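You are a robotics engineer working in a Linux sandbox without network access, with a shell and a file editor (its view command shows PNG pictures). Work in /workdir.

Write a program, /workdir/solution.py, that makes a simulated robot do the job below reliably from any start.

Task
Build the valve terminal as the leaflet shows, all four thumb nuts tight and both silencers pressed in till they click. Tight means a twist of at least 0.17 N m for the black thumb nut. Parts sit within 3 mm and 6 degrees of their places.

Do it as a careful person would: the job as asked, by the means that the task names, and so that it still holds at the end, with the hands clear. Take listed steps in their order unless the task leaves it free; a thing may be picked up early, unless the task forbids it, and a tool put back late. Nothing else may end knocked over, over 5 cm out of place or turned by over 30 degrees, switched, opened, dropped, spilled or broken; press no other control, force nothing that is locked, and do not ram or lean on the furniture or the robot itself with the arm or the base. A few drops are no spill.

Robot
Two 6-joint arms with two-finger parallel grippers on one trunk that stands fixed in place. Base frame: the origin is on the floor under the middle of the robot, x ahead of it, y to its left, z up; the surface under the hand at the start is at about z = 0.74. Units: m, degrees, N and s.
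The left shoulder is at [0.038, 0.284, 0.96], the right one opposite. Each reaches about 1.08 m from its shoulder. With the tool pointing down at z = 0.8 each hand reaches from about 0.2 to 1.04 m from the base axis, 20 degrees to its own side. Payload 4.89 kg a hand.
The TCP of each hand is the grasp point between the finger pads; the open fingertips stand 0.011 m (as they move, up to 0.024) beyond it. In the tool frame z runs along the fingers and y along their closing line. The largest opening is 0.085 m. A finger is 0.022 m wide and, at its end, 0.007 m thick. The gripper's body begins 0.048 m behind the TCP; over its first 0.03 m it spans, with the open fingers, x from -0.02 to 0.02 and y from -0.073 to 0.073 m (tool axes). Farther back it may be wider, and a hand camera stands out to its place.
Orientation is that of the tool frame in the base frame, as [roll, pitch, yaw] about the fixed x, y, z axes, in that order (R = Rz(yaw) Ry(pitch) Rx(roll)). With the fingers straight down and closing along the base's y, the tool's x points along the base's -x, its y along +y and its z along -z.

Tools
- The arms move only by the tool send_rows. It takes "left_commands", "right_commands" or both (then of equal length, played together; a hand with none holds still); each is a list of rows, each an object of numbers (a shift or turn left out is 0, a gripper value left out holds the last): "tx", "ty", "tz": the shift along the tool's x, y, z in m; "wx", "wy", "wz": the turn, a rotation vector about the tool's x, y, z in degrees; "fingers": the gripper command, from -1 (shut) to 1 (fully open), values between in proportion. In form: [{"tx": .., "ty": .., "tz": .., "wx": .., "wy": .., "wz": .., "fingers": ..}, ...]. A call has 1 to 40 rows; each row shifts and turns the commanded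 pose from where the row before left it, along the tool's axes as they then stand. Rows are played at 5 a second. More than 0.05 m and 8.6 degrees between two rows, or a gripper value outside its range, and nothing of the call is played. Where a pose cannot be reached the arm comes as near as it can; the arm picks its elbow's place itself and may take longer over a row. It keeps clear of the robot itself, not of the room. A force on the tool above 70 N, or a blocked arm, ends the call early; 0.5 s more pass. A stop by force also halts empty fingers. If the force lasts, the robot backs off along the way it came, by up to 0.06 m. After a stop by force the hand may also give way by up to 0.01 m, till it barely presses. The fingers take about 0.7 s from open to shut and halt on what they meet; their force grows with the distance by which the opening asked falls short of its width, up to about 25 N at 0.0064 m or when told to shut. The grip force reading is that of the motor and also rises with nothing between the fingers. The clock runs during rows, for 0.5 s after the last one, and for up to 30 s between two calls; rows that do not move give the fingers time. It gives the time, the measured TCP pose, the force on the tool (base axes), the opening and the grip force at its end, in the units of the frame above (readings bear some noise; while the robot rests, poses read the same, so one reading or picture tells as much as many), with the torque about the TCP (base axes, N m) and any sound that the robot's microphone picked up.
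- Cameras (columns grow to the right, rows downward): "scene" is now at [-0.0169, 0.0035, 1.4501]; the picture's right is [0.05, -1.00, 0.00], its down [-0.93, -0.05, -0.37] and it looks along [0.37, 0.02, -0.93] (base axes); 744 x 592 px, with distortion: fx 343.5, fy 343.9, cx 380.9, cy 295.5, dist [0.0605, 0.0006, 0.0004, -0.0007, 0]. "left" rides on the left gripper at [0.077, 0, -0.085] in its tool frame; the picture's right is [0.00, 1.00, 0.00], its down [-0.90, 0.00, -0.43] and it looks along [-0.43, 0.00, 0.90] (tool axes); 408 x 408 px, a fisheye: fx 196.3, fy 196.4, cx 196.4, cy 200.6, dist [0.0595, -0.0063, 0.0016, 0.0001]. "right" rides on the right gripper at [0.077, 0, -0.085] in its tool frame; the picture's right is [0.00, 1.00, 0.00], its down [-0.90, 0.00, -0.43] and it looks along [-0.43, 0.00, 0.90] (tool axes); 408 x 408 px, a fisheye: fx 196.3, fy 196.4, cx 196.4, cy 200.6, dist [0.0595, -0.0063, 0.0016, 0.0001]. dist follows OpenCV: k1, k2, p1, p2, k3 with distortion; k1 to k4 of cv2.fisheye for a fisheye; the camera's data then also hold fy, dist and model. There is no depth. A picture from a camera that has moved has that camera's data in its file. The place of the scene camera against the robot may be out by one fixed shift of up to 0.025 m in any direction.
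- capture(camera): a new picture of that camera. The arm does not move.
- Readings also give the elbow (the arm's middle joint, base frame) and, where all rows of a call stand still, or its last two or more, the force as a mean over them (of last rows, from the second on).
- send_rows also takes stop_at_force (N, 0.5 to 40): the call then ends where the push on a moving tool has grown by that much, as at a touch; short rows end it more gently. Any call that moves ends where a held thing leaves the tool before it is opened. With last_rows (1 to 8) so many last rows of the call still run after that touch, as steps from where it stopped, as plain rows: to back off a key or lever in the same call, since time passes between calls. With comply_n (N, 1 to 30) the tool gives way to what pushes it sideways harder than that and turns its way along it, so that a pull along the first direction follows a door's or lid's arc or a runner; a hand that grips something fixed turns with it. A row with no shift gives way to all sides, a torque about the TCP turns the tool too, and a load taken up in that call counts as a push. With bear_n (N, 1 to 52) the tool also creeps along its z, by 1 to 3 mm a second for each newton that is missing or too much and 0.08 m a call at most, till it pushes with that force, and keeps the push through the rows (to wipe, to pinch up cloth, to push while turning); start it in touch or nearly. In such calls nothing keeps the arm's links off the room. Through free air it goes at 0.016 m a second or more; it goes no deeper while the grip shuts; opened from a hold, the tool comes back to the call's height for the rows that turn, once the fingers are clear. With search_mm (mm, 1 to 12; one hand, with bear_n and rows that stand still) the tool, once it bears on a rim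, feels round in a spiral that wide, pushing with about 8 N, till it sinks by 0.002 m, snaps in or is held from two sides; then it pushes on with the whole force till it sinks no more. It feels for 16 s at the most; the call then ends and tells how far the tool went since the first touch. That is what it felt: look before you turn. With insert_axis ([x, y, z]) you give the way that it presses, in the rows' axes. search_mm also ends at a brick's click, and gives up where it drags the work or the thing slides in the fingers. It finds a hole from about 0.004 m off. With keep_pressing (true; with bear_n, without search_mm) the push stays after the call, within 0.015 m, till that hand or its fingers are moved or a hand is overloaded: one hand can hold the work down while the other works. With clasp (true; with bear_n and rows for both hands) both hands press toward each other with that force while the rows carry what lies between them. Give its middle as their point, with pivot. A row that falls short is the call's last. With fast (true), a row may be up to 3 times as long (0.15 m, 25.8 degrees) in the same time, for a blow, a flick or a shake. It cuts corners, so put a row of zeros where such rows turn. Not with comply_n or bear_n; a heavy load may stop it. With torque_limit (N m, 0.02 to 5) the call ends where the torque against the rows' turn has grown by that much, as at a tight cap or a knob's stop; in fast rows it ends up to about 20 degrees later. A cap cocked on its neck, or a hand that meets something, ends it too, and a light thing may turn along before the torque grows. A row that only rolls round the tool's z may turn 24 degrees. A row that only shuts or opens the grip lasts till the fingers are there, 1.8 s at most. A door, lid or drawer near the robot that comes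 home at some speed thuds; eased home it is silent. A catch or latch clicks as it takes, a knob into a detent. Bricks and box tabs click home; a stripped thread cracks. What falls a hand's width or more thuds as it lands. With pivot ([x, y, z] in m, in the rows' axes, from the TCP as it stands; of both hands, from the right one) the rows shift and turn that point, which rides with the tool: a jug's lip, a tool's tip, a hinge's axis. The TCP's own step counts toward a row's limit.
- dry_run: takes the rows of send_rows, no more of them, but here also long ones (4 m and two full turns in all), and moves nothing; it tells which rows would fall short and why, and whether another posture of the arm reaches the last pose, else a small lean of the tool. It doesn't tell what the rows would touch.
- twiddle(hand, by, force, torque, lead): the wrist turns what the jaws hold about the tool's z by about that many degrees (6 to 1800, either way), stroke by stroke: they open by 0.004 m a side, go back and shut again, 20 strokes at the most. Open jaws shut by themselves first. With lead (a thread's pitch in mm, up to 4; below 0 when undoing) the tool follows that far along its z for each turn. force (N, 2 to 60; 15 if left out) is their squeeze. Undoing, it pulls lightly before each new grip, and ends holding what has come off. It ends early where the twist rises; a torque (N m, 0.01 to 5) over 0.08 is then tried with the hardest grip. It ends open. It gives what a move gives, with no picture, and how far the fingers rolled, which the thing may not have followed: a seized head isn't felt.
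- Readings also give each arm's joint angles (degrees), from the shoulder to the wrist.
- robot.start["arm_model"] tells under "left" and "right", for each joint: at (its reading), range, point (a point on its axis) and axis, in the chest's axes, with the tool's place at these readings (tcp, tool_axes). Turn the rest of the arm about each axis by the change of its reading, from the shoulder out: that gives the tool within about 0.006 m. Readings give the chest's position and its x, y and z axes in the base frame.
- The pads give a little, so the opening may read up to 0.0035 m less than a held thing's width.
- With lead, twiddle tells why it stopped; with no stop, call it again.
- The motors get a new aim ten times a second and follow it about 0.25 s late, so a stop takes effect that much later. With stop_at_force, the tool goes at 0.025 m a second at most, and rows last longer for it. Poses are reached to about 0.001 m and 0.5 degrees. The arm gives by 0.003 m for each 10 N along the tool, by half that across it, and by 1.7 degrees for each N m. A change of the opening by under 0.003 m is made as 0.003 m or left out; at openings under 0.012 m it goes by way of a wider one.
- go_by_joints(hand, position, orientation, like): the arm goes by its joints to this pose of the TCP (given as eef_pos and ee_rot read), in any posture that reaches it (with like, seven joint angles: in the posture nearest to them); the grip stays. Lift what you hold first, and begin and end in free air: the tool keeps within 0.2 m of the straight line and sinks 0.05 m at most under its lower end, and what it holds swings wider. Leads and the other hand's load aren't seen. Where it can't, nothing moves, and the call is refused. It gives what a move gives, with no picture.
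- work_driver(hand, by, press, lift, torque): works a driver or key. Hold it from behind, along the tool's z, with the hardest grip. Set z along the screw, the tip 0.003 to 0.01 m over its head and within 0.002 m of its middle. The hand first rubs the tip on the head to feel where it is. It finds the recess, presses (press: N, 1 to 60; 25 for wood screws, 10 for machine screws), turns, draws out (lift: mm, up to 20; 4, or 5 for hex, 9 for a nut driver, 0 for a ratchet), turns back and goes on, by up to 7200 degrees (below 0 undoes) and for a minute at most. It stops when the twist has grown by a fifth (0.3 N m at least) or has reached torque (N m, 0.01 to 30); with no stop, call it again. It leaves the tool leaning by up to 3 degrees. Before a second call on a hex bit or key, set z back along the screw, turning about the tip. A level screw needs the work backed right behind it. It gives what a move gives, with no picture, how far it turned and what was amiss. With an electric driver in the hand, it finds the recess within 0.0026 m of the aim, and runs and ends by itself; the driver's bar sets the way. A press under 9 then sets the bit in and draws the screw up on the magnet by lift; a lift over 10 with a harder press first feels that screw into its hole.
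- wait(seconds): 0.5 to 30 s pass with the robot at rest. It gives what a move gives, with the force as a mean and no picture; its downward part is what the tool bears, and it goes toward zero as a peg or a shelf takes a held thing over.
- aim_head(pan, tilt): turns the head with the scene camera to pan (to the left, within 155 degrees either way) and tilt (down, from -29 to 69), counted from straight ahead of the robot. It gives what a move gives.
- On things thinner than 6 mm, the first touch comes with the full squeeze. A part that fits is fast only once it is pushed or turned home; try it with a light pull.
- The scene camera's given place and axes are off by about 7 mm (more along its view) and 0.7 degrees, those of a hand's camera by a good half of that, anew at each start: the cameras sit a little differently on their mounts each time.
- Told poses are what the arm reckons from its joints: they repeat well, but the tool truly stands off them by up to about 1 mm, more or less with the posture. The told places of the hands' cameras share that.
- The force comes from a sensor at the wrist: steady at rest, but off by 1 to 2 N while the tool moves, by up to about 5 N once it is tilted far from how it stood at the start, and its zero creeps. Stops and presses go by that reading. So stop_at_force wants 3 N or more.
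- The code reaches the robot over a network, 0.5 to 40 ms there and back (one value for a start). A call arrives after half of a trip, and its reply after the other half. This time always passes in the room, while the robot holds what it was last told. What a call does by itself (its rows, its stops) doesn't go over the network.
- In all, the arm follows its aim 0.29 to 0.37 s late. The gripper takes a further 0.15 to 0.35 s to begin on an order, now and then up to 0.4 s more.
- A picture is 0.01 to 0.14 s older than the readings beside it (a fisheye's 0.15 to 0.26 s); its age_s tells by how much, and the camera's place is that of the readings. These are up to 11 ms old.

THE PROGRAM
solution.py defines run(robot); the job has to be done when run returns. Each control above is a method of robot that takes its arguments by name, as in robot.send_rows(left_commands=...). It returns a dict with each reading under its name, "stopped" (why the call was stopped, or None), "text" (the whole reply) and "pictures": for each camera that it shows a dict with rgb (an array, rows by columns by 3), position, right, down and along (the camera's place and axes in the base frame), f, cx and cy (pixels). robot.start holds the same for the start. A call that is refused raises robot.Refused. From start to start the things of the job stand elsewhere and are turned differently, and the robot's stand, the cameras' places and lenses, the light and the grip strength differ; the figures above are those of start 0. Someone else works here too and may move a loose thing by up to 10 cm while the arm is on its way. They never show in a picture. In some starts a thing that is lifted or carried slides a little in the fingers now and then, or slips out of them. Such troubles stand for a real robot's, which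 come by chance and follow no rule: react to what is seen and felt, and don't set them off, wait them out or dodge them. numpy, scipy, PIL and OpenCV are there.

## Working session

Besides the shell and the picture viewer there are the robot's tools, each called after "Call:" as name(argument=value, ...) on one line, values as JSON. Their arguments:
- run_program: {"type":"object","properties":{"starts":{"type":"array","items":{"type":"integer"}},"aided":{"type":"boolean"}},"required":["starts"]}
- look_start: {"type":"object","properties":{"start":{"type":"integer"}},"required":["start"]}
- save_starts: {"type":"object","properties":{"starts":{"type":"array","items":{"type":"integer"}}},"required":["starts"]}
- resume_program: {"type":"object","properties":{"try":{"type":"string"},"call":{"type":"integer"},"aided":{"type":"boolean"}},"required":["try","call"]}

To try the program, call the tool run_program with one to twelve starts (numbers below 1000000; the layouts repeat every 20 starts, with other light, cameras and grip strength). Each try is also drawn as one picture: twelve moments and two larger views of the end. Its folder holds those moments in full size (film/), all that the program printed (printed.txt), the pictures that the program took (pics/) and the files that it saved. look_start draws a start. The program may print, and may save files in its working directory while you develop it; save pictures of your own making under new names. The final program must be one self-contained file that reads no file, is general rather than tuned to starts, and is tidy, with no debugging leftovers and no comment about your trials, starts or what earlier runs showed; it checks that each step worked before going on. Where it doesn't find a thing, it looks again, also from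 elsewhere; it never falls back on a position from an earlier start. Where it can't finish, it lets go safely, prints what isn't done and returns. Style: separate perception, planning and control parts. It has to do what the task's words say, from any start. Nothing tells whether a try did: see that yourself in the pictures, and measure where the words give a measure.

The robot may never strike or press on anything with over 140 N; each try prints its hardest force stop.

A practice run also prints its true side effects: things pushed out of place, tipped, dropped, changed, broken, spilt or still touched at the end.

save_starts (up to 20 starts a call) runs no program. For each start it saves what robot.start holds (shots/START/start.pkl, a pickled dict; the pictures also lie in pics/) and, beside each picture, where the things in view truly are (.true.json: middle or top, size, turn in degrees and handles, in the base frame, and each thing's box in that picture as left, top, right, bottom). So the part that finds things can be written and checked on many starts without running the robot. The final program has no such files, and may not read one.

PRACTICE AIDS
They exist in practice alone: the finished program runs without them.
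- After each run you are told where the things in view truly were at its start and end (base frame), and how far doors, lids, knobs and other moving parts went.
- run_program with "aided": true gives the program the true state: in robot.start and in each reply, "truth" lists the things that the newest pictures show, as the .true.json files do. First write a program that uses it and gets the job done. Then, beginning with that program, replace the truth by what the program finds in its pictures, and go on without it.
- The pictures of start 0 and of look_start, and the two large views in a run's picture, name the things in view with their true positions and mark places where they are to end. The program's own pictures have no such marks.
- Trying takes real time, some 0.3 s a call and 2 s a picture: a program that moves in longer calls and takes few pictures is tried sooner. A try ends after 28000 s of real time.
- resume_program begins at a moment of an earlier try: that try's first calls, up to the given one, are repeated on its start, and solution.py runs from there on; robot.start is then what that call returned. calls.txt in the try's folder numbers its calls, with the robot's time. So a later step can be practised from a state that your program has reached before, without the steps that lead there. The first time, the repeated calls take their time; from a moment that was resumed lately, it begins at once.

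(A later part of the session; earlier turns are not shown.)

```bash
cd /workdir/dev; cat src/e_survey.py src/f_fixtures.py
```

```text
def climb(rate, steps, halvings):
    """The change, in multiples of the steps and of their halves, that a rating likes best."""
    change = np.zeros(len(steps))
    best = rate(change)
    for level in range(halvings + 1):
        for _ in range(12):
            before = best
            for step in np.diag(steps)[np.nonzero(steps)] / 2 ** level:
                for trial in (change + step, change - step):
                    value = rate(trial)
                    if value > best:
                        best, change = value, trial
                        break
            if best == before:
                break
    return change


class Survey:
    """The paint in some pictures that no known thing accounts for."""

    def __init__(self, pictures):
        self.paints = {picture: dict(picture.paints) for picture in pictures}

    def cancel(self, picture, mask, paints):
        maps = self.paints[picture]
        for paint in paints:
            maps[paint] = np.where(mask & (maps[paint] > 0), 0, maps[paint])

    def confine(self, mat):
        """Disregard the floor, the wall and the neighbours' benches."""
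        for picture in self.paints:
            self.cancel(picture, ~picture.mask(mat.pose, [WORK_AREA]), ("black", "grey", "print"))

    def explain(self, body, grow=2):
        for picture, maps in self.paints.items():
            for paint in {solid.paint for solid in body.shape.solids}:
                mask = picture.mask(body.pose, [s for s in body.shape.solids if s.paint == paint], grow)
                self.cancel(picture, mask & ((picture.paints[paint] > 0) | (paint == "print")), list(maps))

    def views(self, point, count):
        """The nearest pictures that have the point in view."""
        seeing = [picture for picture in self.paints if picture.read(picture.clear, picture.project([point]))[0]]
        return sorted(seeing, key=lambda picture: np.linalg.norm(picture.eye - point))[:count]

    def match(self, body, picture):
        """How many pixels speak for the body standing there, less those that speak against it."""
        eye = carry(inverse(body.pose), picture.eye)
        solids = sorted(body.shape.hull, key=lambda solid: -np.sum((solid.middle - eye) ** 2))
        solids += [solid for solid in body.shape.solids if solid.mark and solid.lid @ (eye - solid.middle) > 0]
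        outlines = list(picture.outlines(body.pose, solids))
        pixels = np.vstack(outlines)
        if not len(pixels):
            return 0.0
        low, high = (np.clip(corner, 0, picture.camera.size).astype(int)
                     for corner in (pixels.min(axis=0), pixels.max(axis=0) + 2))
        if np.any(high <= low):
            return 0.0
        canvas = np.zeros((high - low)[::-1], np.uint8)
        numbers = {solid.paint: number for number, solid in enumerate(solids, 1)}
        for solid, outline in zip(solids, outlines):
            fill(canvas, outline - low, numbers[solid.paint])
        window = np.s_[low[1]:high[1], low[0]:high[0]]
        return sum(cv2.sumElems(self.paints[picture][paint][window] * (canvas == number))[0]
                   for paint, number in numbers.items()) / 100

    def rate(self, body, pictures=None):
        return sum(self.match(body, picture) for picture in pictures or self.paints)

    def adjust(self, body, steps, halvings, pictures=None, axes=np.eye(3)):
        """The body moved, in steps along and about the axes, to where it matches best."""
        moved = lambda change: body.moved(axes @ change[:3], axes @ change[3:])
        return moved(climb(lambda change: self.rate(moved(change), pictures), steps, halvings))

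    def place(self, guesses, steps, halvings=3, tries=3):
        """The best match near one of the guesses."""
        guesses = sorted(guesses, key=self.rate, reverse=True)[:tries]
        return max((self.adjust(guess, steps, halvings) for guess in guesses), key=self.rate)

    def quality(self, body, pictures):
        """From 1 for a clean match down to 0, also where the same paint goes on all round."""
        area, around = 1, []
        for picture in pictures:
            inner, near, far = (picture.mask(body.pose, body.shape.hull, grow) & picture.clear for grow in (0, 3, 7))
            area += inner.sum()
            around += list(self.paints[picture][body.shape.solids[0].paint][far & ~near] > 0)
        return self.rate(body, pictures) / area - np.mean(around or [0])


def lying(kind, up, yaw, point, ground):
    """A part lying at that point with its direction up pointing upward."""
    rotation = spin(Z * yaw) @ spin(swing(up, Z))
    frame = pose(point - rotation @ kind.shape.middle, rotation)
    return Part(kind.shape, shifted(frame, Z * (ground - carry(frame, kind.shape.corners)[:, 2].min())), kind)


class Terrain:
    """The height of what a loose part may rest on, in cells over the work area."""

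    CELL = 0.004

    def __init__(self, mat, bodies):
        self.frame, self.low = mat.pose, WORK_AREA.corners.min(axis=0)[:2]
        self.supports = [Body(TABLE, mat.pose), mat, *bodies]
        u, v = np.meshgrid(*(np.arange(a, b, self.CELL) for a, b in zip(self.low, WORK_AREA.corners.max(axis=0))))
        self.heights = np.full(u.shape, TABLE_HEIGHT, np.float32)
        broad = [carry(body.pose, solid.corners) for body in self.supports for solid in body.shape.hull
                 if np.ptp(solid.corners, axis=0)[:2].min() > 0.022]
        for corners in sorted(broad, key=lambda corners: corners[:, 2].max()):
            fill(self.heights, self.cells(corners), corners[:, 2].max())
        self.points = carry(mat.pose, np.stack([u, v, 0 * u], axis=-1))
        self.points[..., 2] = self.heights

    def cells(self, points):
        return (carry(inverse(self.frame), points)[..., :2] - self.low) / self.CELL

    def height(self, point):
        return Picture.read(self.heights, self.cells([point]))[0]

    def rest(self, kind, up, yaw, point):
        return lying(kind, up, yaw, point, self.height(point))

    def uneven(self, point):
        ring = point + 0.02 * np.array([X, Y, -X, -Y])
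        return np.ptp(Picture.read(self.heights, self.cells(ring))) > 0.002

    def gap(self, body):
        """How far a body is from just touching its support."""
        return abs(min(body.distance(support, 0.02) for support in self.supports))


FLAT = np.array([0.006, 0.006, 0.004, 0, 0, 12])
FREE = np.array([0.003, 0.003, 0.003, 8, 8, 8])
SHIFT = np.array([0.003, 0.003, 0.004, 0, 0, 0])


def likely_poses(survey, terrain, kind, point, pictures):
    """Ways for a part of this kind to lie at about that point."""
    rate = lambda part: survey.rate(part, pictures)
    for halvings in (0, 1):
        guesses = []
        for up in kind.rests:
            yaws = [0] if kind.round and up[2] else range(0, 360, 20)
            guesses += sorted((terrain.rest(kind, up, yaw, point) for yaw in yaws), key=rate)[-1 - halvings:]
        flat = sorted((survey.adjust(guess, FLAT, halvings, pictures) for guess in guesses), key=rate)
        point = flat[-1].middle
    flat = [survey.adjust(part, FLAT / 4, 1, pictures) for part in flat[-4:]]
    tilted = [survey.adjust(part, FREE, 2, pictures) for part in flat]
    if kind.slants and terrain.uneven(point):
        tilted += sorted((survey.adjust(terrain.rest(kind, spin(Y * slant) @ Z, yaw, point), SHIFT, 1, pictures)
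                          for slant in (90, *kind.slants) for yaw in range(0, 360, 30)), key=rate)[-24:]
    return flat + tilted


MARK_COLOURS = {"black": (-0.5, -0.5, -0.5), "yellow": (1.5, 0, -1.5), "lettering": (-1, 1, 0)}


def mark_evidence(part, pictures):
    """Above zero where the holes, the lamp and the lettering show at their places; below where they fail to."""
    total = 0.0
    for picture, mark in itertools.product(pictures, part.shape.solids):
        middle = carry(part.pose, mark.middle)
        sight = picture.eye - middle
        facing = part.pose[:3, :3] @ mark.lid @ unit(sight)
        if not mark.mark or mark.paint not in MARK_COLOURS or facing < 0.3 or part.hides(picture.eye, middle):
            continue
        radius = np.ptp(mark.corners, axis=0)[:2].min() / 2
        rim = mark.corners - mark.middle
        inner, outer = (picture.project(carry(part.pose, mark.middle + offsets))
                        for offsets in (rim / 3, rim + unit(rim) * radius * 0.8))
        if picture.read(picture.clear, outer).all():
            inside, outside = (np.log(np.median(picture.read(picture.rgb, pixels), axis=0).clip(0) + 6)
                               for pixels in (inner, outer))
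            contrast = (inside - outside) @ MARK_COLOURS[mark.paint]
            total += np.clip(contrast - 0.15, -0.15, 0.3) * facing / (sight @ sight)
    return total / sum(1 / np.sum((picture.eye - part.middle) ** 2) for picture in pictures)


def is_level(part, tolerance=0.8):
    """Whether a part lies as it would on a flat surface."""
    slopes = np.degrees(np.arcsin(abs(part.pose[2, :3]).clip(0, 1)))
    return slopes.max() > 90 - tolerance or (part.kind.round and slopes[2] < tolerance)


def best_pose(survey, terrain, candidates, pictures, others):
    """The candidate, or its twin, that agrees best with the paint, the edges, the marks and the support."""
    candidates = sorted(candidates, key=lambda part: survey.rate(part, pictures), reverse=True)
    most, merits = max(1, survey.rate(candidates[0], pictures)), {}
    for part in candidates:
        if merits and survey.rate(part, pictures) < 0.7 * most:
            break
        level = is_level(part) and not (part.kind.slants and terrain.uneven(part.middle) and abs(part.pose[2, 2]) < 0.5)
        tilt = 0.05 if level else 10
        agreement = fit_edges(part, pictures, others, [0.003, 0.003, 0.003, tilt, tilt, 8], reach=3)
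        merit = (survey.rate(part, pictures) / most + agreement - 0.08 * (not level)
                 - 0.04 * max(0, terrain.gap(part) / MM - 1.5))
        for twin in [part] + [part.moved(0, part.pose[:3, :3] @ axis * 180) for axis in part.kind.twins]:
            merits[twin] = merit + 0.6 * mark_evidence(twin, pictures) + 0.02 * twin.pose[2, 2]
    part = max(merits, key=merits.get)
    if part.kind.round:
        part.pose = part.pose @ turned(Z * (heading(part.pose[2, :3]) - 90))
    part.quality = survey.quality(part, pictures)
    return part


def find_parts(survey, terrain, others, near=None, hints=()):
    """The loose parts that the pictures show, if wished only those near a point. Hints are poses worth trying."""
    found = []
    probes = terrain.points[None] + np.array([0.009, 0.024])[:, None, None, None] * Z
    pixels = {picture: picture.project(probes.reshape(-1, 3)) for picture in survey.paints}
    seen = sum(picture.read(picture.clear, where).astype(int) for picture, where in pixels.items())
    for paints in (["blue"], ["green"], ["orange"], ["red"], ["black", "grey"]):
        untried = (seen >= min(2, len(pixels))).reshape(probes.shape[:3])
        if near is not None:
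            untried &= np.linalg.norm((probes - near)[..., :2], axis=-1) < 0.16
        for _ in range(20):
            votes = sum(np.max([picture.read(survey.paints[picture][paint], where) for paint in paints], axis=0) / 100
                        for picture, where in pixels.items())
            votes = (votes / np.maximum(seen, 1)).reshape(untried.shape).clip(-0.2)
            peaks = sum(share * ndimage.gaussian_filter(votes, (0, blur, blur)) for share, blur in ((1, 1.2), (0.5, 4)))
            cell = np.unravel_index((peaks * untried).argmax(), peaks.shape)
            if not untried[cell] or peaks[cell] < 0.25:
                break
            untried &= np.linalg.norm((probes - probes[cell])[..., :2], axis=-1) > 0.018
            pictures = survey.views(probes[cell], 4)
            candidates = [part for kind in KINDS if kind.paint in paints
                          for part in likely_poses(survey, terrain, kind, probes[cell], pictures)]
            candidates += [replace(hint) for hint in hints
                           if hint.kind.paint in paints and np.linalg.norm(hint.middle - probes[cell]) < 0.04]
            part = best_pose(survey, terrain, candidates, pictures, others + found)
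            if part.quality > (0.3 if terrain.height(part.middle) < MANIFOLD_TOP - 0.005 else 0.22):
                found.append(part)
                survey.explain(part)
    return found


def grid_of(shape, frame, xs, ys, yaws):
    return [Body(shape, frame @ pose((x, y, 0), spin(Z * yaw))) for x, y, yaw in itertools.product(xs, ys, yaws)]


SLIDE = np.array([0.02, 0.02, 0, 0, 0, 4])


def find_mat(picture):
    survey = Survey([picture])
    guesses = grid_of(MAT, pose(Z * MAT_TOP), np.arange(0.3, 1, 0.05), np.arange(-0.3, 0.31, 0.1), (-105, -90, -75))
    mat = survey.place(guesses, SLIDE)
    return mat if survey.quality(mat, [picture]) > 0.2 else None


def find_leaflet(picture, mat):
    survey = Survey([picture])
    survey.confine(mat)
    behind = shifted(mat.pose, Z * (TABLE_HEIGHT - MAT_TOP))
    return survey.place(grid_of(LEAFLET, behind, np.arange(-0.3, 0.31, 0.05), np.arange(0.26, 0.48, 0.04), [0]), SLIDE)


def find_manifold(pictures, mat, leaflet):
    """Roughly where the manifold stands on the mat; it may be the other way round."""
    survey = Survey(pictures)
    survey.confine(mat)
    survey.explain(leaflet)
    guesses = grid_of(Shape(*MANIFOLD.hull[:2]), shifted(mat.pose, Z * (MANIFOLD_TOP - MAT_TOP)),
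                      np.arange(-0.32, 0.33, 0.04), np.arange(-0.12, 0.13, 0.04), range(0, 180, 20))
    return Body(MANIFOLD, survey.place(guesses, SLIDE).pose)


def orient_manifold(manifold, pictures):
    """The manifold as close pictures show it, the right way round."""
    survey = Survey(pictures)
    guesses = [Body(MANIFOLD, manifold.pose @ turned(Z * yaw)) for yaw in (0, 180)]
    return survey.place(guesses, SLIDE, halvings=4)


def calibrate(manifold, pictures, others):
    """Correct a hand camera's mount from views of the manifold. Gives the share of edges that agree."""
    camera, survey = pictures[0].camera, Survey(pictures)
    moved = lambda change, by: manifold.moved((*change[:2], 0) - by, Z * change[2])
    change = climb(lambda c: sum(survey.match(moved(c, p.pose[:3, :3] @ c[3:]), p) for p in pictures),
                   np.array([0.004, 0.004, 2, 0.004, 0.004, 0.004]), 2)
    manifold.pose, camera.mount = moved(change, 0 * Z).pose, camera.mount @ pose(change[3:])
    for reach in (6, 3):
        share = fit_edges(manifold, pictures, others, [0.01, 0.01, 2e-5, 1e-3, 1e-3, 3], reach=reach, calibrate=True)
    return share
```

```bash
cd /workdir/dev; cat src/a_geom.py src/b_shapes.py src/d_picture.py
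```

```text
"""Builds the valve terminal as its leaflet shows.

Perception fits models of the mat, the manifold and the parts to the pictures of the head and hand cameras.
Planning finds grasps, places where a part can be turned over or handed on, and ways round the obstacles.
Control carries the steps out by touch, checks each of them, and looks and plans again after a setback.
"""
import contextlib
import copy
import functools
import itertools
from dataclasses import dataclass, replace

import cv2
import numpy as np
from scipy import ndimage
from scipy.spatial.transform import Rotation

# =====================================================================================
# Geometry.  Lengths are in metres, angles in degrees, poses are 4 x 4 matrices.
# =====================================================================================

MM = 0.001
X, Y, Z = np.eye(3)
HANDS = ("left", "right")


def unit(v):
    return v / (np.linalg.norm(v, axis=-1, keepdims=True) + 1e-12)


def pose(position=(0, 0, 0), rotation=np.eye(3)):
    result = np.eye(4)
    result[:3, :3], result[:3, 3] = rotation, position
    return result


def spin(vector):
    """The rotation matrix of a rotation vector."""
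    return cv2.Rodrigues(np.radians(np.asarray(vector, float)))[0]


def spin_of(rotation):
    return Rotation.from_matrix(rotation).as_rotvec(degrees=True)


def turned(vector):
    return pose(rotation=spin(vector))


def shifted(frame, by):
    return pose(frame[:3, 3] + by, frame[:3, :3])


def raised(frame, height):
    """The pose moved up to that height, if it is lower."""
    return shifted(frame, Z * max(0, height - frame[2, 3]))


def inverse(frame):
    return pose(-frame[:3, :3].T @ frame[:3, 3], frame[:3, :3].T)


def carry(frame, points):
    return np.asarray(points, float) @ frame[:3, :3].T + frame[:3, 3]


def angle_between(a, b):
    return np.degrees(np.arccos(np.clip(unit(a) @ unit(b), -1, 1)))


def swing(a, b):
    """The rotation vector of the shortest turn from direction a to direction b."""
    axis = np.cross(a, b)
    return unit(axis if np.linalg.norm(axis) > 1e-9 else np.cross(a, (0, 1, 0.01))) * angle_between(a, b)


def heading(vector):
    return np.degrees(np.arctan2(vector[1], vector[0]))


def wrap(angle):
    return (angle + 180) % 360 - 180


def gap(a, b):
    """Distance and angle between two poses."""
    return np.linalg.norm(a[:3, 3] - b[:3, 3]), np.linalg.norm(spin_of(a[:3, :3].T @ b[:3, :3]))


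def alike(a, b, distance, angle):
    """Whether two poses differ by less than that distance and that angle."""
    return all(np.less(gap(a, b), (distance, angle)))


FINGERS_DOWN = np.diag([-1.0, 1.0, -1.0])


def pointing_down(position, yaw=0.0, lean=0.0):
    """A tool pose. At yaw 0 the camera is on the robot's side; a positive lean raises it."""
    return pose(position, spin(Z * yaw) @ spin(Y * lean) @ FINGERS_DOWN)


def backed(tool, distance):
    """A tool pose drawn back along its fingers."""
    return shifted(tool, -tool[:3, 2] * distance)


def lean_of(tool):
    return angle_between(tool[:3, 2], -Z)

class Solid:
    """A convex prism between two outlines (in mm), and points along its edges.

    A smooth solid is round: its side edges show only as its outline.  A mark is a patch of
    paint on the solid listed before it.  Only the edges of sharp solids are looked for."""

    def __init__(self, low, high, paint=None, smooth=False, mark=False, sharp=True):
        low, high = np.array(low, float) * MM, np.array(high, float) * MM
        self.paint, self.mark, self.sharp, self.corners = paint, mark, sharp, np.vstack([low, high])
        self.middle = self.corners.mean(axis=0)
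        low_next, high_next = np.roll(low, -1, axis=0), np.roll(high, -1, axis=0)
        sides = unit(np.cross(low_next - low, high - low))
        sides *= np.sign(np.sum(sides * (low - self.middle), axis=1))[:, None]
        lid = unit(np.cross(high[1] - high[0], high[2] - high[0]))
        lid *= np.sign(lid @ (high[0] - self.middle))
        self.lid, self.normals = lid, np.vstack([sides, lid, -lid])
        self.offsets = (self.corners @ self.normals.T).max(axis=0)
        edges = [(a, b, lid if mark else side, lid, False) for a, b, side in zip(high, high_next, sides)]
        if not mark:
            edges += [(a, b, side, -lid, False) for a, b, side in zip(low, low_next, sides)]
            edges += [(*edge, smooth) for edge in zip(low, high, np.roll(sides, 1, axis=0), sides)]
        counts = [int(np.clip(np.linalg.norm(b - a) / (1.5 * MM), 1, 60)) for a, b, *_ in edges]
        start, end, one, other, self.smooth = (np.repeat(column, counts, axis=0) for column in zip(*edges))
        along = np.concatenate([(np.arange(count) + 0.5) / count for count in counts])
        self.points, self.tangents = start + along[:, None] * (end - start), unit(end - start)
        self.faces = np.stack([one, other])

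    def moved(self, shift):
        other = copy.copy(self)
        other.corners, other.middle, other.points = self.corners + shift, self.middle + shift, self.points + shift
        other.offsets = self.offsets + self.normals @ shift
        return other

    def blocks(self, eye, points):
        """Which of the points this solid hides from the eye."""
        closing = (points - eye) @ self.normals.T
        cuts = (self.offsets - self.normals @ eye) / np.where(closing == 0, 1e-12, closing)
        enter = np.where(closing < 0, cuts, -np.inf).max(axis=1)
        return (enter < np.where(closing >= 0, cuts, np.inf).min(axis=1)) & (enter > 0) & (enter < 0.995)


def box(x, y, z, paint=None, **options):
    outline = [(x[0], y[0]), (x[1], y[0]), (x[1], y[1]), (x[0], y[1])]
    return Solid([(*p, z[0]) for p in outline], [(*p, z[1]) for p in outline], paint, **options)


def cylinder(x, y, radius, z, paint=None, top_radius=None, **options):
    angles = np.linspace(0, 2 * np.pi, 24 if radius > 5 else 16, endpoint=False)
    ring = lambda r, height: [(x + r * np.cos(a), y + r * np.sin(a), height) for a in angles]
    return Solid(ring(radius, z[0]), ring(top_radius or radius, z[1]), paint, smooth=True, **options)


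def slab(x, outline, paint=None):
    """A prism along x with an outline in y and z."""
    return Solid([(x[0], *p) for p in outline], [(x[1], *p) for p in outline], paint)


def spot(x, y, z, radius, paint, facing=1):
    return cylinder(x, y, radius, (z, z + 0.02 * facing), paint, mark=True)


def patch(x, y, z, paint):
    return box(x, y, (z, z + 0.02), paint, mark=True)


class Shape:
    """A rigid thing made of solids."""

    def __init__(self, *solids):
        self.solids = solids
        self.hull = [solid for solid in solids if not solid.mark]
        self.corners = np.vstack([solid.corners for solid in self.hull])
        self.low, self.high = self.corners.min(axis=0), self.corners.max(axis=0)
        self.middle = (self.low + self.high) / 2
        self.normals = np.vstack([solid.normals for solid in self.hull])
        self.offsets = np.concatenate([solid.offsets for solid in self.hull])
        self.firsts = np.cumsum([0] + [len(solid.offsets) for solid in self.hull[:-1]])
        self.skin = np.vstack([self.corners] + [s.points[::max(2, len(s.points) // 150)] for s in self.hull])

    def distance(self, points, limit):
        """How near the nearest of the points comes (negative inside), at most limit."""
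        points = points[np.all((points > self.low - limit) & (points < self.high + limit), axis=1)]
        if not len(points):
            return limit
        heights = self.normals @ points.T - self.offsets[:, None]
        return min(limit, np.maximum.reduceat(heights, self.firsts, axis=0).min())


@dataclass(eq=False)
class Body:
    """A shape at a pose."""
    shape: Shape
    pose: np.ndarray

    @property
    def middle(self):
        return carry(self.pose, self.shape.middle)

    def moved(self, shift, turn=(0, 0, 0)):
        """The body shifted, and turned about its middle."""
        middle = self.middle
        return replace(self, pose=pose(middle + shift, spin(turn)) @ shifted(self.pose, -middle))

    def hides(self, eye, points):
        """Which of the points this body hides from the eye."""
        into = inverse(self.pose)
        eye, points = carry(into, eye), carry(into, np.atleast_2d(points))
        return np.any([solid.blocks(eye, points) for solid in self.shape.hull], axis=0)

    def clearance(self, point):
        """How far a point lies outside the body."""
        return self.shape.distance(carry(inverse(self.pose), [point]), 1)

    def distance(self, other, limit):
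        """The gap to another body (negative where they overlap), at most limit."""
        into = inverse(self.pose) @ other.pose
        corners = carry(into, other.shape.corners)
        if np.any((corners.min(axis=0) > self.shape.high + limit) | (corners.max(axis=0) < self.shape.low - limit)):
            return limit
        return min(self.shape.distance(carry(into, other.shape.skin), limit),
                   other.shape.distance(carry(inverse(into), self.shape.skin), limit))



# =====================================================================================
# Perception
# =====================================================================================

class Camera:
    """A lens, its place on its carrier, and the colour that the mat has in its pictures."""

    FISHEYE_FIELD = 231

    def __init__(self, data, mount):
        self.mount, self.teal = mount, self.mat_colour(data["rgb"])
        height, width = data["rgb"].shape[:2]
        lens = np.array([[data["f"], 0, data["cx"]], [0, data["fy"], data["cy"]], [0, 0, 1]])
        fisheye = data["model"] == "fisheye"
        self.size = (640, 640) if fisheye else (width, height)
        self.focal = data["f"] * (1.1 if fisheye else 1)
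        self.centre = np.array(self.size) / 2
        straight = np.array([[self.focal, 0, self.centre[0]], [0, self.focal, self.centre[1]], [0, 0, 1]])
        self.maps = (cv2.fisheye if fisheye else cv2).initUndistortRectifyMap(
            lens, np.array(data["dist"], float), np.eye(3), straight, self.size, cv2.CV_32FC1)
        u, v = self.maps
        self.field = (u > 2) & (u < width - 3) & (v > 2) & (v < height - 3)
        if fisheye:
            self.field &= np.hypot(u - data["cx"], v - data["cy"]) < self.FISHEYE_FIELD

    @staticmethod
    def mat_colour(rgb):
        colours = cv2.blur(rgb, (5, 5)).reshape(-1, 3).astype(np.float32)
        red, green, blue = colours.T
        teal = (green > 35) & (red < 0.8 * green) & (red > 0.5 * green) & (abs(blue - 0.96 * green) < 0.16 * green)
        return np.median(colours[teal], axis=0) if teal.sum() > 300 else np.float32((64, 94, 90))


class Picture:
    """An undistorted picture. The carrier is the pose of what the camera rides on."""

    def __init__(self, rgb, camera, carrier, hand=None):
        self.camera, self.carrier = camera, carrier
        self.rgb = cv2.remap(rgb.astype(np.float32), *camera.maps, cv2.INTER_CUBIC)
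        self.clear = camera.field.copy()
        if hand:
            self.clear &= ~self.mask(carrier, hand.hull[:-1], grow=3)

    @property
    def pose(self):
        return self.carrier @ self.camera.mount

    @property
    def eye(self):
        return self.pose[:3, 3]

    def pixels(self, local):
        return local[..., :2] / np.maximum(local[..., 2:], 0.002) * self.camera.focal + self.camera.centre

    def project(self, points):
        return self.pixels(carry(inverse(self.pose), points))

    @staticmethod
    def read(image, pixels):
        """The values of an image at a list of pixels; zero outside."""
        column, row = np.round(pixels).astype(int).T
        inside = (column >= 0) & (column < image.shape[1]) & (row >= 0) & (row < image.shape[0])
        values = np.zeros((len(pixels),) + image.shape[2:], image.dtype)
        values[inside] = image[row[inside], column[inside]]
        return values

    def outlines(self, frame, solids):
        """For each solid the pixels whose convex hull it covers."""
        into = inverse(self.pose) @ frame
        for solid in solids:
            corners = carry(into, solid.corners)
            depth = corners[:, 2:] - 0.01
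            if depth.min() < 0:
                ahead = depth[:, 0] > 0
                share = depth[ahead, None] / (depth[ahead, None] - depth[~ahead])
                cuts = corners[ahead, None] * (1 - share) + corners[~ahead] * share
                corners = np.vstack([corners[ahead], *cuts])
            yield self.pixels(corners)

    def mask(self, frame, solids, grow=0):
        """The pixels that these solids cover, grown by so many pixels."""
        canvas = np.zeros(self.clear.shape, np.uint8)
        for outline in self.outlines(frame, solids):
            fill(canvas, outline, 1)
        spread = cv2.dilate if grow > 0 else cv2.erode
        return spread(canvas, np.ones((3, 3), np.uint8), iterations=abs(grow)) > 0

    def paints(self):
        """For each paint, how much each pixel looks like it, from -100 to 100.

        Bare mat and wood speak fully against a paint; other things less, as they may stand in front."""
        colour = cv2.GaussianBlur(self.rgb, (0, 0), 0.8).clip(0) / self.camera.teal * np.float32((0.63, 0.9, 0.9))
        red, green, blue = cv2.split(np.log(colour + 0.05))
        warm, cold, light = red - green, blue - green, np.log(colour.mean(axis=2) + 0.05)
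        tint, hue = np.hypot(warm, cold), 0.55 * warm + cold
        margins = {
            "teal": [(0.17 - np.hypot(warm + 0.35, cold)) / 0.07, (light + 1) / 0.2],
            "wood": [(0.14 - np.hypot(warm - 0.15, cold + 0.3)) / 0.06, (light + 0.8) / 0.2],
            "blue": [(cold - 0.26) / 0.12],
            "green": [(-cold - 0.21) / 0.09, (-warm - 0.18) / 0.1],
            "orange": [(warm - 0.36) / 0.1, -hue / 0.08],
            "red": [(warm - 0.3) / 0.12, hue / 0.08],
            "yellow": [(-cold - 0.15) / 0.1, (warm + 0.15) / 0.1, (0.4 - warm) / 0.1],
            "black": [np.maximum((0.19 - tint) / 0.07, (-light - 1.1 - np.maximum(tint, 2.5 * tint - 0.6)) / 0.2),
                      (0.1 - light) / 0.5],
            "grey": [(0.21 - tint) / 0.07, (light + 0.62) / 0.2]}
        paints = {paint: np.min(rules, axis=0).clip(-1, 1) for paint, rules in margins.items()}
        paints["black"] = cv2.dilate(paints["black"], np.ones((3, 3), np.uint8))
        floor = -0.3 - 0.7 * np.maximum(paints["teal"], paints.pop("wood")).clip(0)
        paints = {paint: (100 * np.maximum(likeness, floor) * self.clear).astype(np.int8)
                  for paint, likeness in paints.items()}
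        return {**paints, "print": paints["grey"], "lettering": paints["red"]}


def fill(canvas, pixels, value):
    if len(pixels):
        cv2.fillConvexPoly(canvas, cv2.convexHull((pixels * 4 + 0.5).astype(np.int32)), value, shift=2)


def visible_edges(body, picture, others):
    """Points on the edges of a body that the picture shows, and the edges' directions."""
    eye = carry(inverse(body.pose), picture.eye)
    points, tangents = [], []
    for solid in body.shape.solids:
        one, other = np.sum(solid.faces * (solid.points - eye), axis=2) < 0
        seen = np.where(solid.smooth, one ^ other, one | other) & solid.sharp
        points.append(carry(body.pose, solid.points[seen]))
        tangents.append(solid.tangents[seen] @ body.pose[:3, :3].T)
    points, tangents = np.vstack(points), np.vstack(tangents)
    seen = picture.read(picture.clear, picture.project(points))
    for blocker in [body, *others]:
        seen &= ~blocker.hides(picture.eye, points)
    return points[seen], tangents[seen]


def find_edges(picture, pixels, normals, reach):
    """How far along each normal the nearest strong step in colour lies, and a weight for it."""
    steps = np.arange(-reach - 1.5, reach + 1.51, 0.5)
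    line = pixels[:, None] + steps[None, :, None] * normals[:, None]
    beside = (normals[:, None, ::-1] * (1, -1))
    profile = sum(cv2.remap(picture.rgb, (line + k * beside).astype(np.float32), None, cv2.INTER_CUBIC)
                  for k in (-1, 0, 1)) / 3
    rise, steps = np.linalg.norm(profile[:, 4:] - profile[:, :-4], axis=2), steps[2:-2]
    peak = (rise * np.exp(-0.5 * (steps / reach) ** 2))[:, 1:-1].argmax(axis=1) + 1
    before, top, after = (rise[np.arange(len(peak)), peak + k] for k in (-1, 0, 1))
    nudge = 0.5 * (before - after) / np.minimum(before - 2 * top + after, -1e-6)
    return steps[peak] + 0.5 * nudge.clip(-1, 1), np.clip((top - 7) / 22, 0, 1) * (abs(nudge) < 1)


def fit_edges(body, pictures, others, slack, axes=np.eye(3), reach=4, calibrate=False):
    """Move a body till its edges lie on those in the pictures.

    slack tells how far it may be expected to shift along and turn about the axes.  With calibrate,
    the mount of the pictures' camera is corrected too.  Gives the share of the edges that agree."""
    stiffness = 1 / np.r_[slack, [0.003] * 3, [0.4] * 3] ** 2
    total, share = np.zeros(12), 0.0
    for reach in [reach] * 3 + [max(2, reach / 2)] * 2 + [1.5] * 2:
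        rows, middle = [], body.middle
        for picture in pictures:
            points, tangents = visible_edges(body, picture, others)
            if not len(points):
                continue
            pixels = picture.project(points)
            normals = unit(picture.project(points + tangents * 1e-4) - pixels)[:, ::-1] * (1, -1)
            pull = np.stack([np.sum((picture.project(points + axis * 1e-5) - pixels) * normals, axis=1) / 1e-5
                             for axis in np.eye(3)], axis=1)
            lens = -picture.pose[:3, :3] * calibrate
            rows.append(np.c_[pull @ axes, np.radians(np.cross(points - middle, pull)) @ axes,
                              pull @ lens, np.radians(np.cross(points - picture.eye, pull)) @ lens,
                              np.transpose(find_edges(picture, pixels, normals, reach))])
        if not rows:
            return 0.0
        slopes, misses, strengths = np.split(np.vstack(rows), [12, 13], axis=1)
        step = np.zeros((12, 1))
        for _ in range(5):
            weighted = slopes * strengths / (1 + ((misses - slopes @ step) / (0.25 * reach)) ** 2)
            step = np.linalg.solve(weighted.T @ slopes + np.diag(stiffness),
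                                   weighted.T @ misses - (stiffness * total)[:, None])
        shift, turn, mount_shift, mount_turn = step.reshape(4, 3)
        body.pose = body.moved(axes @ shift, axes @ turn).pose
        if calibrate:
            pictures[0].camera.mount = pictures[0].camera.mount @ pose(mount_shift, spin(mount_turn))
        total += step.ravel()
        share = np.mean((strengths > 0.1) & (abs(misses) < 0.8))
    return share
```

```bash
cd /workdir/dev; cat devlog.py smoke.py drop2.py drop3.py; sed -n 1,200p phys.py | tail -60
```

```text
# ---- development log (not part of the final program)
import time, pickle, resource, traceback, faulthandler
DOG=open("dog.txt","w")
class Spy:
    def __init__(s, robot): s.r=robot; s.start=robot.start; s.Refused=robot.Refused; s.n=0; s.t=0; s.truth=robot.start.get('truth'); s.last={}; s.pic=0; s.shots=[]
    def __getattr__(s, name):
        def call(**a):
            faulthandler.dump_traceback_later(900,exit=True,file=DOG); r=getattr(s.r,name)(**a); s.n+=1; s.t=r.get('t',s.t)
            if name=='capture':
                s.truth=r.get('truth'); s.pic+=1; d=dict(r['pictures'][a['camera']]); d.update(cam=a['camera'],truth=s.truth,read={k:v for k,v in s.last.items() if k not in('pictures','truth','text')},t=s.t,n=s.n); s.shots.append(d)
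            elif 't' in r: s.last=r
            extra=[l[:150] for l in r['text'].split('\n') if l.startswith('heard') or (l.startswith('stopped') and 'as was asked' not in l and 'amount asked' not in l) or 'fall short' in l or 'fell short' in l]
            if extra: log('      !',name,extra)
            return r
        return call
def log(*a):
    with open('log.txt','a') as f: print('%4d %6.1f p%-3d'%(SPY.n,SPY.t,len(SPY.shots)-1),*a,file=f)
def vs_truth(body,word=None):
    if not SPY.truth: return ''
    c=body.middle; T=[t for t in SPY.truth if word is None or word in t['name']]
    if not T: return 'unseen'
    t=min(T,key=lambda t:np.linalg.norm(np.array(t['centre'])-c)); yaw=Rotation.from_matrix(body.pose[:3,:3]).as_euler('xyz',degrees=True)[2]
    return f"[err {np.round((c-t['centre'])*1e3,1)} yaw {wrap(yaw-t['yaw']):.1f} tilt {angle_between(body.pose[:3,2],Z):.1f}/{t['tilt']}]"
def dsc(p): return f"{p.kind.name} {np.round(p.middle,3)} tilt {angle_between(p.pose[:3,2],Z):.0f} q {p.quality:.2f} {vs_truth(p,p.kind.name.split()[-1])}"
def hook(owner,name,after=None,before=None):
    f=getattr(owner,name) if not isinstance(owner,dict) else owner[name]
    def g(*a,**k):
        if before: log(before(*a,**k))
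        r=f(*a,**k)
        if after:
            try: m=after(r,*a,**k)
            except Exception as e: m=f'hook {name} {e!r}'
            if m: log(m)
        return r
    if isinstance(owner,dict): owner[name]=g
    else: setattr(owner,name,g)
G=globals()
_si=Setback.__init__
def _init(s,*a): _si(s,*a); log('SETBACK',*a)
Setback.__init__=_init
hook(G,'calibrate',lambda r,m,P,o: f"calibrate {len(P)} share {r:.2f} mount {np.round((inverse(CAMERA_MOUNT)@P[0].camera.mount)[:3,3]*1e3,1)} {np.round(spin_of((inverse(CAMERA_MOUNT)@P[0].camera.mount)[:3,:3]),2)} {vs_truth(m,'manifold')}")
hook(Bench,'refine_furniture',lambda r,b,P: f"furniture mat {np.round(b.mat.pose[:2,3],3)} {heading(b.mat.pose[:3,0]):.1f} leaflet {np.round(b.leaflet.pose[:2,3],3)} {heading(b.leaflet.pose[:3,0]):.1f}")
hook(Bench,'update_parts',lambda r,b,P,near=None,h=(): f"  update {len(P)} pics, {len(b.loose)} loose"+('' if near is not None else ''.join('\n                    '+dsc(p) for p in b.loose)))
hook(Lookout,'examine',lambda r,s,p: f"  examined {s.hand.name} {len(r[1])} "+dsc(r[0]))
hook(Lookout,'search_near',before=lambda s,p: f'search_near {np.round(p,3)}')
hook(Lookout,'sweep',before=lambda s: f'sweep {s.sweeps}')
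hook(Fitter,'complete',before=lambda s,slot: f'== {slot.name}   cpu {time.process_time():.0f}')
hook(Fitter,'approach',lambda r,s,p,slot: '  NO PLAN' if not r else f"  plan {s.hand.name} w {r.grasp.width*1e3:.0f} c {r.grasp.cost:.2f} lean {lean_of(p.pose@r.grasp.pose):.0f}>{lean_of(r.target@r.grasp.pose):.0f} final {r.final} {np.round(r.target[:3,3],3)}")
hook(Bench,'confirm',lambda r,b,p,P: f"  confirm {r} q {b.survey(P[-1:]).quality(p,P[-1:]):.2f} "+dsc(p))
hook(Fitter,'take',lambda r,s,*a: f"  took w {s.hand.reading('width')} f {s.hand.reading('grasp_force')}")
_ml=measure_load
def measure_load(load,pic):
    r=_ml(load,pic); e=r@inverse(load.pose); c=carry(r,load.shape.middle)-load.middle; SPY.shots[-1]['load']=(load.kind.name,load.pose,r,load.grasp.width); SPY.shots[-1]['mount']=pic.camera.mount
    log(f"  load d {np.round(c*1e3,1)} {np.round(spin_of(e[:3,:3]),1)} {vs_truth(Body(load.shape,pic.carrier@r),load.kind.name.split()[-1])}"); return r
_fe=fit_edges
def fit_edges(*a,**k):
    SPY.share=_fe(*a,**k); return SPY.share
_tm=Bench.track_manifold
def _track(b,P,o=()):
    old=b.manifold.pose; r=_tm(b,P,o); e=inverse(old)@b.manifold.pose; SPY.shots[-1].update(M=b.manifold.pose,mount=P[0].camera.mount,filled={s.name:h for s,h in b.filled.items()})
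    log(f"  track {SPY.share:.2f} d {np.round(e[:2,3]*1e3,1)} {spin_of(e[:3,:3])[2]:.2f}"); return r
Bench.track_manifold=_track
hook(Bench,'misfit',lambda r,*a: f"  misfit {r[0]*1e3:.1f} {r[1]:.1f}")
_feel=Hand.feel
def _f(s,goal,step=MM,force=4):
    r=_feel(s,goal,step,force)
    if r or step==MM: log(f"    feel {r} short {np.round((s.tool-goal)[:3,3]*1e3,1)} F {s.reading('force')}")
    return r
Hand.feel=_f
hook(Hand,'roll',lambda r,s,a,**k: a>0 and (r[1] or k['torque_limit']>0.1) and f"    roll {a:.0f}: {r[0]:.0f} {r[1]} limit {k['torque_limit']:.2f} F {s.reading('force')} w {s.reading('width')} {s.reading('grasp_force')}")
hook(Hand,'bear',lambda r,s,f: f"    bear {f} snaps {s.snaps} z {s.tool[2,3]:.4f} F {s.reading('force')}")
hook(Bench,'hindrance',lambda r,*a: f'  hindrance {r and dsc(r)}')
hook(Bench,'regain_manifold',lambda r,b,P: f"  regain {vs_truth(b.manifold,'manifold')}")
hook(Fitter,'set_down',lambda r,s,f: '  set down')
_run=run
def run(robot):
    global SPY
    np.set_printoptions(precision=4,suppress=True,linewidth=200)
    SPY=Spy(robot); t0=time.time()
    try: _run(SPY)
    except Exception: log(traceback.format_exc()); raise
    finally:
        log('END real',round(time.time()-t0),'cpu',round(time.process_time()),'MB',resource.getrusage(resource.RUSAGE_SELF).ru_maxrss//1024)
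        faulthandler.cancel_dump_traceback_later(); pickle.dump(SPY.shots,open('shots.pkl','wb'))
def _b(s):
    s.lookout.take_stock()
    for i in (3,7,11,12): s.complete(LEAFLET_STEPS[i]); s.done.append(LEAFLET_STEPS[i])
Fitter.build=_b
exec(open('phys.py').read())
bad=[]
for n,i,T in pickle.load(open(f'../tmp/drops{sys.argv[1]}.pkl','rb')):
    b,slot,p,pen=case(n,i,T); t=time.time()
    if p.middle[2]<0.7: r='floor'
    else:
        tr=next(Planner(b,p,slot,pen,[]).transfers(),None); r='ok' if tr else 'NONE'
    if r=='NONE': bad.append((n,i,T))
    print(r,n,i,tell(b,p),round(time.time()-t,1),flush=True)
pickle.dump(bad,open(f'../tmp/bad{sys.argv[1]}.pkl','wb'))
exec(open('phys.py').read())
P=itertools.product
SP={'valve':[*((X,26,(0,y,z)) for y in (-40,-20,0,20,40) for z in (5,25)),(X,24,(0,-39,39)),(X,24,(0,3,39)),(X,24,(0,-18,39)),*((Z,44,(x,y,22)) for x in (-7,7) for y in (-39,-18,3)),*((Z,30,(x,y,15)) for x in (-8,8) for y in (22,40))],
 'plate':[*((X,26,(0,y,z)) for y in (-40,-20,0,20,40) for z in (4,12)),*((Z,16,(x,y,8)) for x in (-8,8) for y in (-40,-20,0,20,40))],
 'coil':[*((X,28,(0,y,z)) for y in (-11,11) for z in (5,25)),*((X,22,(0,25,z)) for z in (10,20)),*((Y,46,(x,7,z)) for x in (-6,6) for z in (10,20)),*((Z,30,(x,y,15)) for x in (-9,9) for y in (-11,11)),*((Z,20,(x,25,15)) for x in (-6,6))],
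 'nut':[(X,25,(0,0,8)),(X,25,(0,0,12)),(X,14,(0,0,2)),(Z,15,(0,0,7.5)),(Z,15,(0,4,7.5)),(Z,15,(0,-4,7.5))],
 'silencer':[*((X,18,(0,0,z)) for z in (20,34,48)),(X,8,(0,0,4)),(Z,55,(0,0,27.5))]}
@functools.lru_cache(None)
def dense(kind):
    part,out=Body(kind.shape,pose()),[]
    for axis,width,point in SP[kind.name.split()[-1]]:
        for angle,side,lat in P(range(0,360,15),(1,-1),(0,-7,7)):
            along=spin(axis*angle)@np.roll(axis,1); x=np.cross(side*axis,along)
            tool=pose(np.array(point)*MM+along*(2*MM-fingertip(width*MM))+x*lat*MM,np.c_[x,side*axis,along])
            if Body(hand_shape(width+3),tool).distance(part,MM)<0: continue
            for yaw in range(0,180,15) if kind.round and not axis[2] else [0]: out.append(Grasp(turned(Z*yaw)@tool,width*MM,abs(lat)/7,[]))
    return out
left=[]
for n,i,T in pickle.load(open(f'../tmp/bad{sys.argv[1]}.pkl','rb')):
    b,slot,p,pen=case(n,i,T); t=time.time(); obs=b.obstacles(without=p); r='NONE'
    G=[g for g in dense(p.kind) if lean_of(p.pose@g.pose)<70]
    for spread,room in ((0.012,0.0015),(0.006,0.001),(0.004,0.0)):
        cnt=0
        for g in sorted(G,key=lambda g:lean_of(p.pose@g.pose)):
            tool=p.pose@g.pose
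            h=Body(hand_shape(round((g.width+spread)/MM)),tool)
            if any(h.distance(o,room+MM)<room for o in obs[::-1]): continue
            for arm in pen:
                s=Space(arm,obs,g.width+spread)
                if all(s.room(backed(tool,d))>room for d in (0,0.02,0.04,0.065)):
                    cnt+=1
                    if r=='NONE': r=f'ok{spread*1e3:.0f} w{g.width*1e3:.0f} lean {lean_of(tool):.0f} up {all(s.room(shifted(tool,Z*d))>room for d in (0.02,0.05,0.09))}'
            if cnt: break
        if cnt: break
    if r=='NONE' or r.startswith('ok4'): left.append((n,i,T))
    print(r.ljust(26),n,i,tell(b,p),len(G),round(time.time()-t,1),flush=True)
pickle.dump(left,open(f'../tmp/left{sys.argv[1]}.pkl','wb'))
            n=h.normals@b.pose[:3,:3].T; c=carry(b.pose,h.corners)
            big=np.ptp(h.corners,axis=0).max()>0.35
            pts=c if big else carry(b.pose,thin(np.vstack([h.corners,h.points]),0.002))
            out.append((n,h.offsets+n@b.pose[:3,3],c.min(0),c.max(0),pts))
    return out
def simulate(part,bodies,v=(0,0,0),w=(0,0,0),T=2.0,pusher=None,mu=0.5):
    """pusher: (hand Body, velocity, duration)"""
    g=RIG.setdefault(id(part.shape),None) or Rigid(part.shape); RIG[id(part.shape)]=g
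    R=part.pose[:3,:3].copy(); x=carry(part.pose,g.com); v=np.array(v,float); w=np.array(w,float)
    S=[(*o,None) for o in flatten(bodies)]; dt=0.0005; quiet=0; tp=0
    if pusher: hv=np.array(pusher[1]); tp=pusher[2]; S+=[(*o,1) for o in flatten([pusher[0]])[:4]]
    LO=np.array([o[2] for o in S]); HI=np.array([o[3] for o in S]); MV=np.array([o[5] is not None for o in S]); peak=0
    for it in range(int((T+tp)/dt)):
        t=it*dt; P=g.pts@R.T+x; off=hv*min(t,tp) if pusher else 0
        if it%8==0:
            lo,hi=P.min(0)-0.007,P.max(0)+0.007; sh=MV[:,None]*off
            near=[]
            for k in np.nonzero(np.all((LO+sh<hi)&(HI+sh>lo),axis=1))[0]:
                o=S[k]; d=off if o[5] else 0
                a=np.nonzero(((P-d)@o[0].T-o[1]).max(1)<0.007)[0]; q=o[4]+d; q=o[4][np.all((q>lo)&(q<hi),axis=1)]
                near.append((o,a,q))
        C=[]
        for o,a,q in near:
            d=off if o[5] else 0; vo=hv if o[5] and t<tp else 0*v; c=[]
            if len(a):
                H=(P[a]-d)@o[0].T-o[1]; m=H.max(1); k=m<0
                if k.any(): c.append((P[a][k],o[0][H[k].argmax(1)],-m[k]))
            if len(q):
                Q=(q+d-x)@R
                for n,of in g.solids:
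                    H=Q@n.T-of; m=H.max(1); k=m<0
                    if k.any(): c.append(((q+d)[k],-n[H[k].argmax(1)]@R.T,-m[k]))
            if c:
                p,n,dd=(np.concatenate(z) for z in zip(*c)); C.append((p,n,dd,np.full(len(dd),1/len(dd)),np.tile(vo,(len(dd),1))))
        F=np.array([0,0,-9.81]); Tq=np.zeros(3)
        if C:
            p,n,d,wt,vo=(np.concatenate(z) for z in zip(*C)); r=p-x; wt=wt/len(C)**0.5
            u=v-vo+r@np.array([[0,w[2],-w[1]],[-w[2],0,w[0]],[w[1],-w[0],0]]); un=(u*n).sum(1); ut=u-un[:,None]*n
            fn=np.maximum(0,4e5*np.minimum(d,0.002)-450*un)*wt; sp=np.sqrt((ut*ut).sum(1))+1e-9
            f=fn[:,None]*n-ut*np.minimum(mu*fn/sp,450*wt)[:,None]; peak=max(peak,d.max()) if pusher else 0
            M=r.T@f; F=F+f.sum(0); Tq=np.array([M[1,2]-M[2,1],M[2,0]-M[0,2],M[0,1]-M[1,0]])
            w=w*(1-dt*3)
        v=v+F*dt; w=w+R@g.Ii@R.T@Tq*dt; x=x+v*dt; R=cv2.Rodrigues(w*dt)[0]@R
        quiet=quiet+1 if np.abs(v).max()<0.015 and np.abs(w).max()<0.4 and t>tp else 0
        if quiet>200 or x[2]<0.6 or peak>0.0025: break
    R=ortho(R); out=replace(part,pose=pose(x-R@g.com,R)); out.jam=peak>0.0025; return out
def make_bench(d,i):
    b=Bench.__new__(Bench); b.mat=Body(MAT,d.B); b.leaflet=Body(LEAFLET,d.L); b.manifold=Body(MANIFOLD,d.Mfit)
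    b.filled={s:0 for s in LEAFLET_STEPS[:i]}; b.loose=[]; return b
def arms_of(d):
    st=d.D['start']; return [Arm(st['arm_model'][h],np.array(st['chest position'])) for h in HANDS]
def norm(p):
    if p.kind.round: p.pose=p.pose@turned(Z*(heading(p.pose[2,:3])-90))
    return p
DD={}
def case(n,i,T):
    if n not in DD: DD[n]=Data(n); DD[n].S=None; DD[n].D['shots']=None; DD[n].arms=arms_of(DD[n])
    d=DD[n]; b=make_bench(d,i); slot=LEAFLET_STEPS[i]; p=norm(Part(slot.kind.shape,T,slot.kind)); b.loose=[p]
    return b,slot,p,{a:(lambda t:0) for a in d.arms}
def tell(b,p): return f"{p.kind.name[:6]} {np.round(carry(inverse(b.manifold.pose),p.middle)*1e3)} ax {np.round(b.manifold.pose[:3,:3].T@p.pose[:3,2],2)} up {np.round(p.pose[2,:3],2)}"
```

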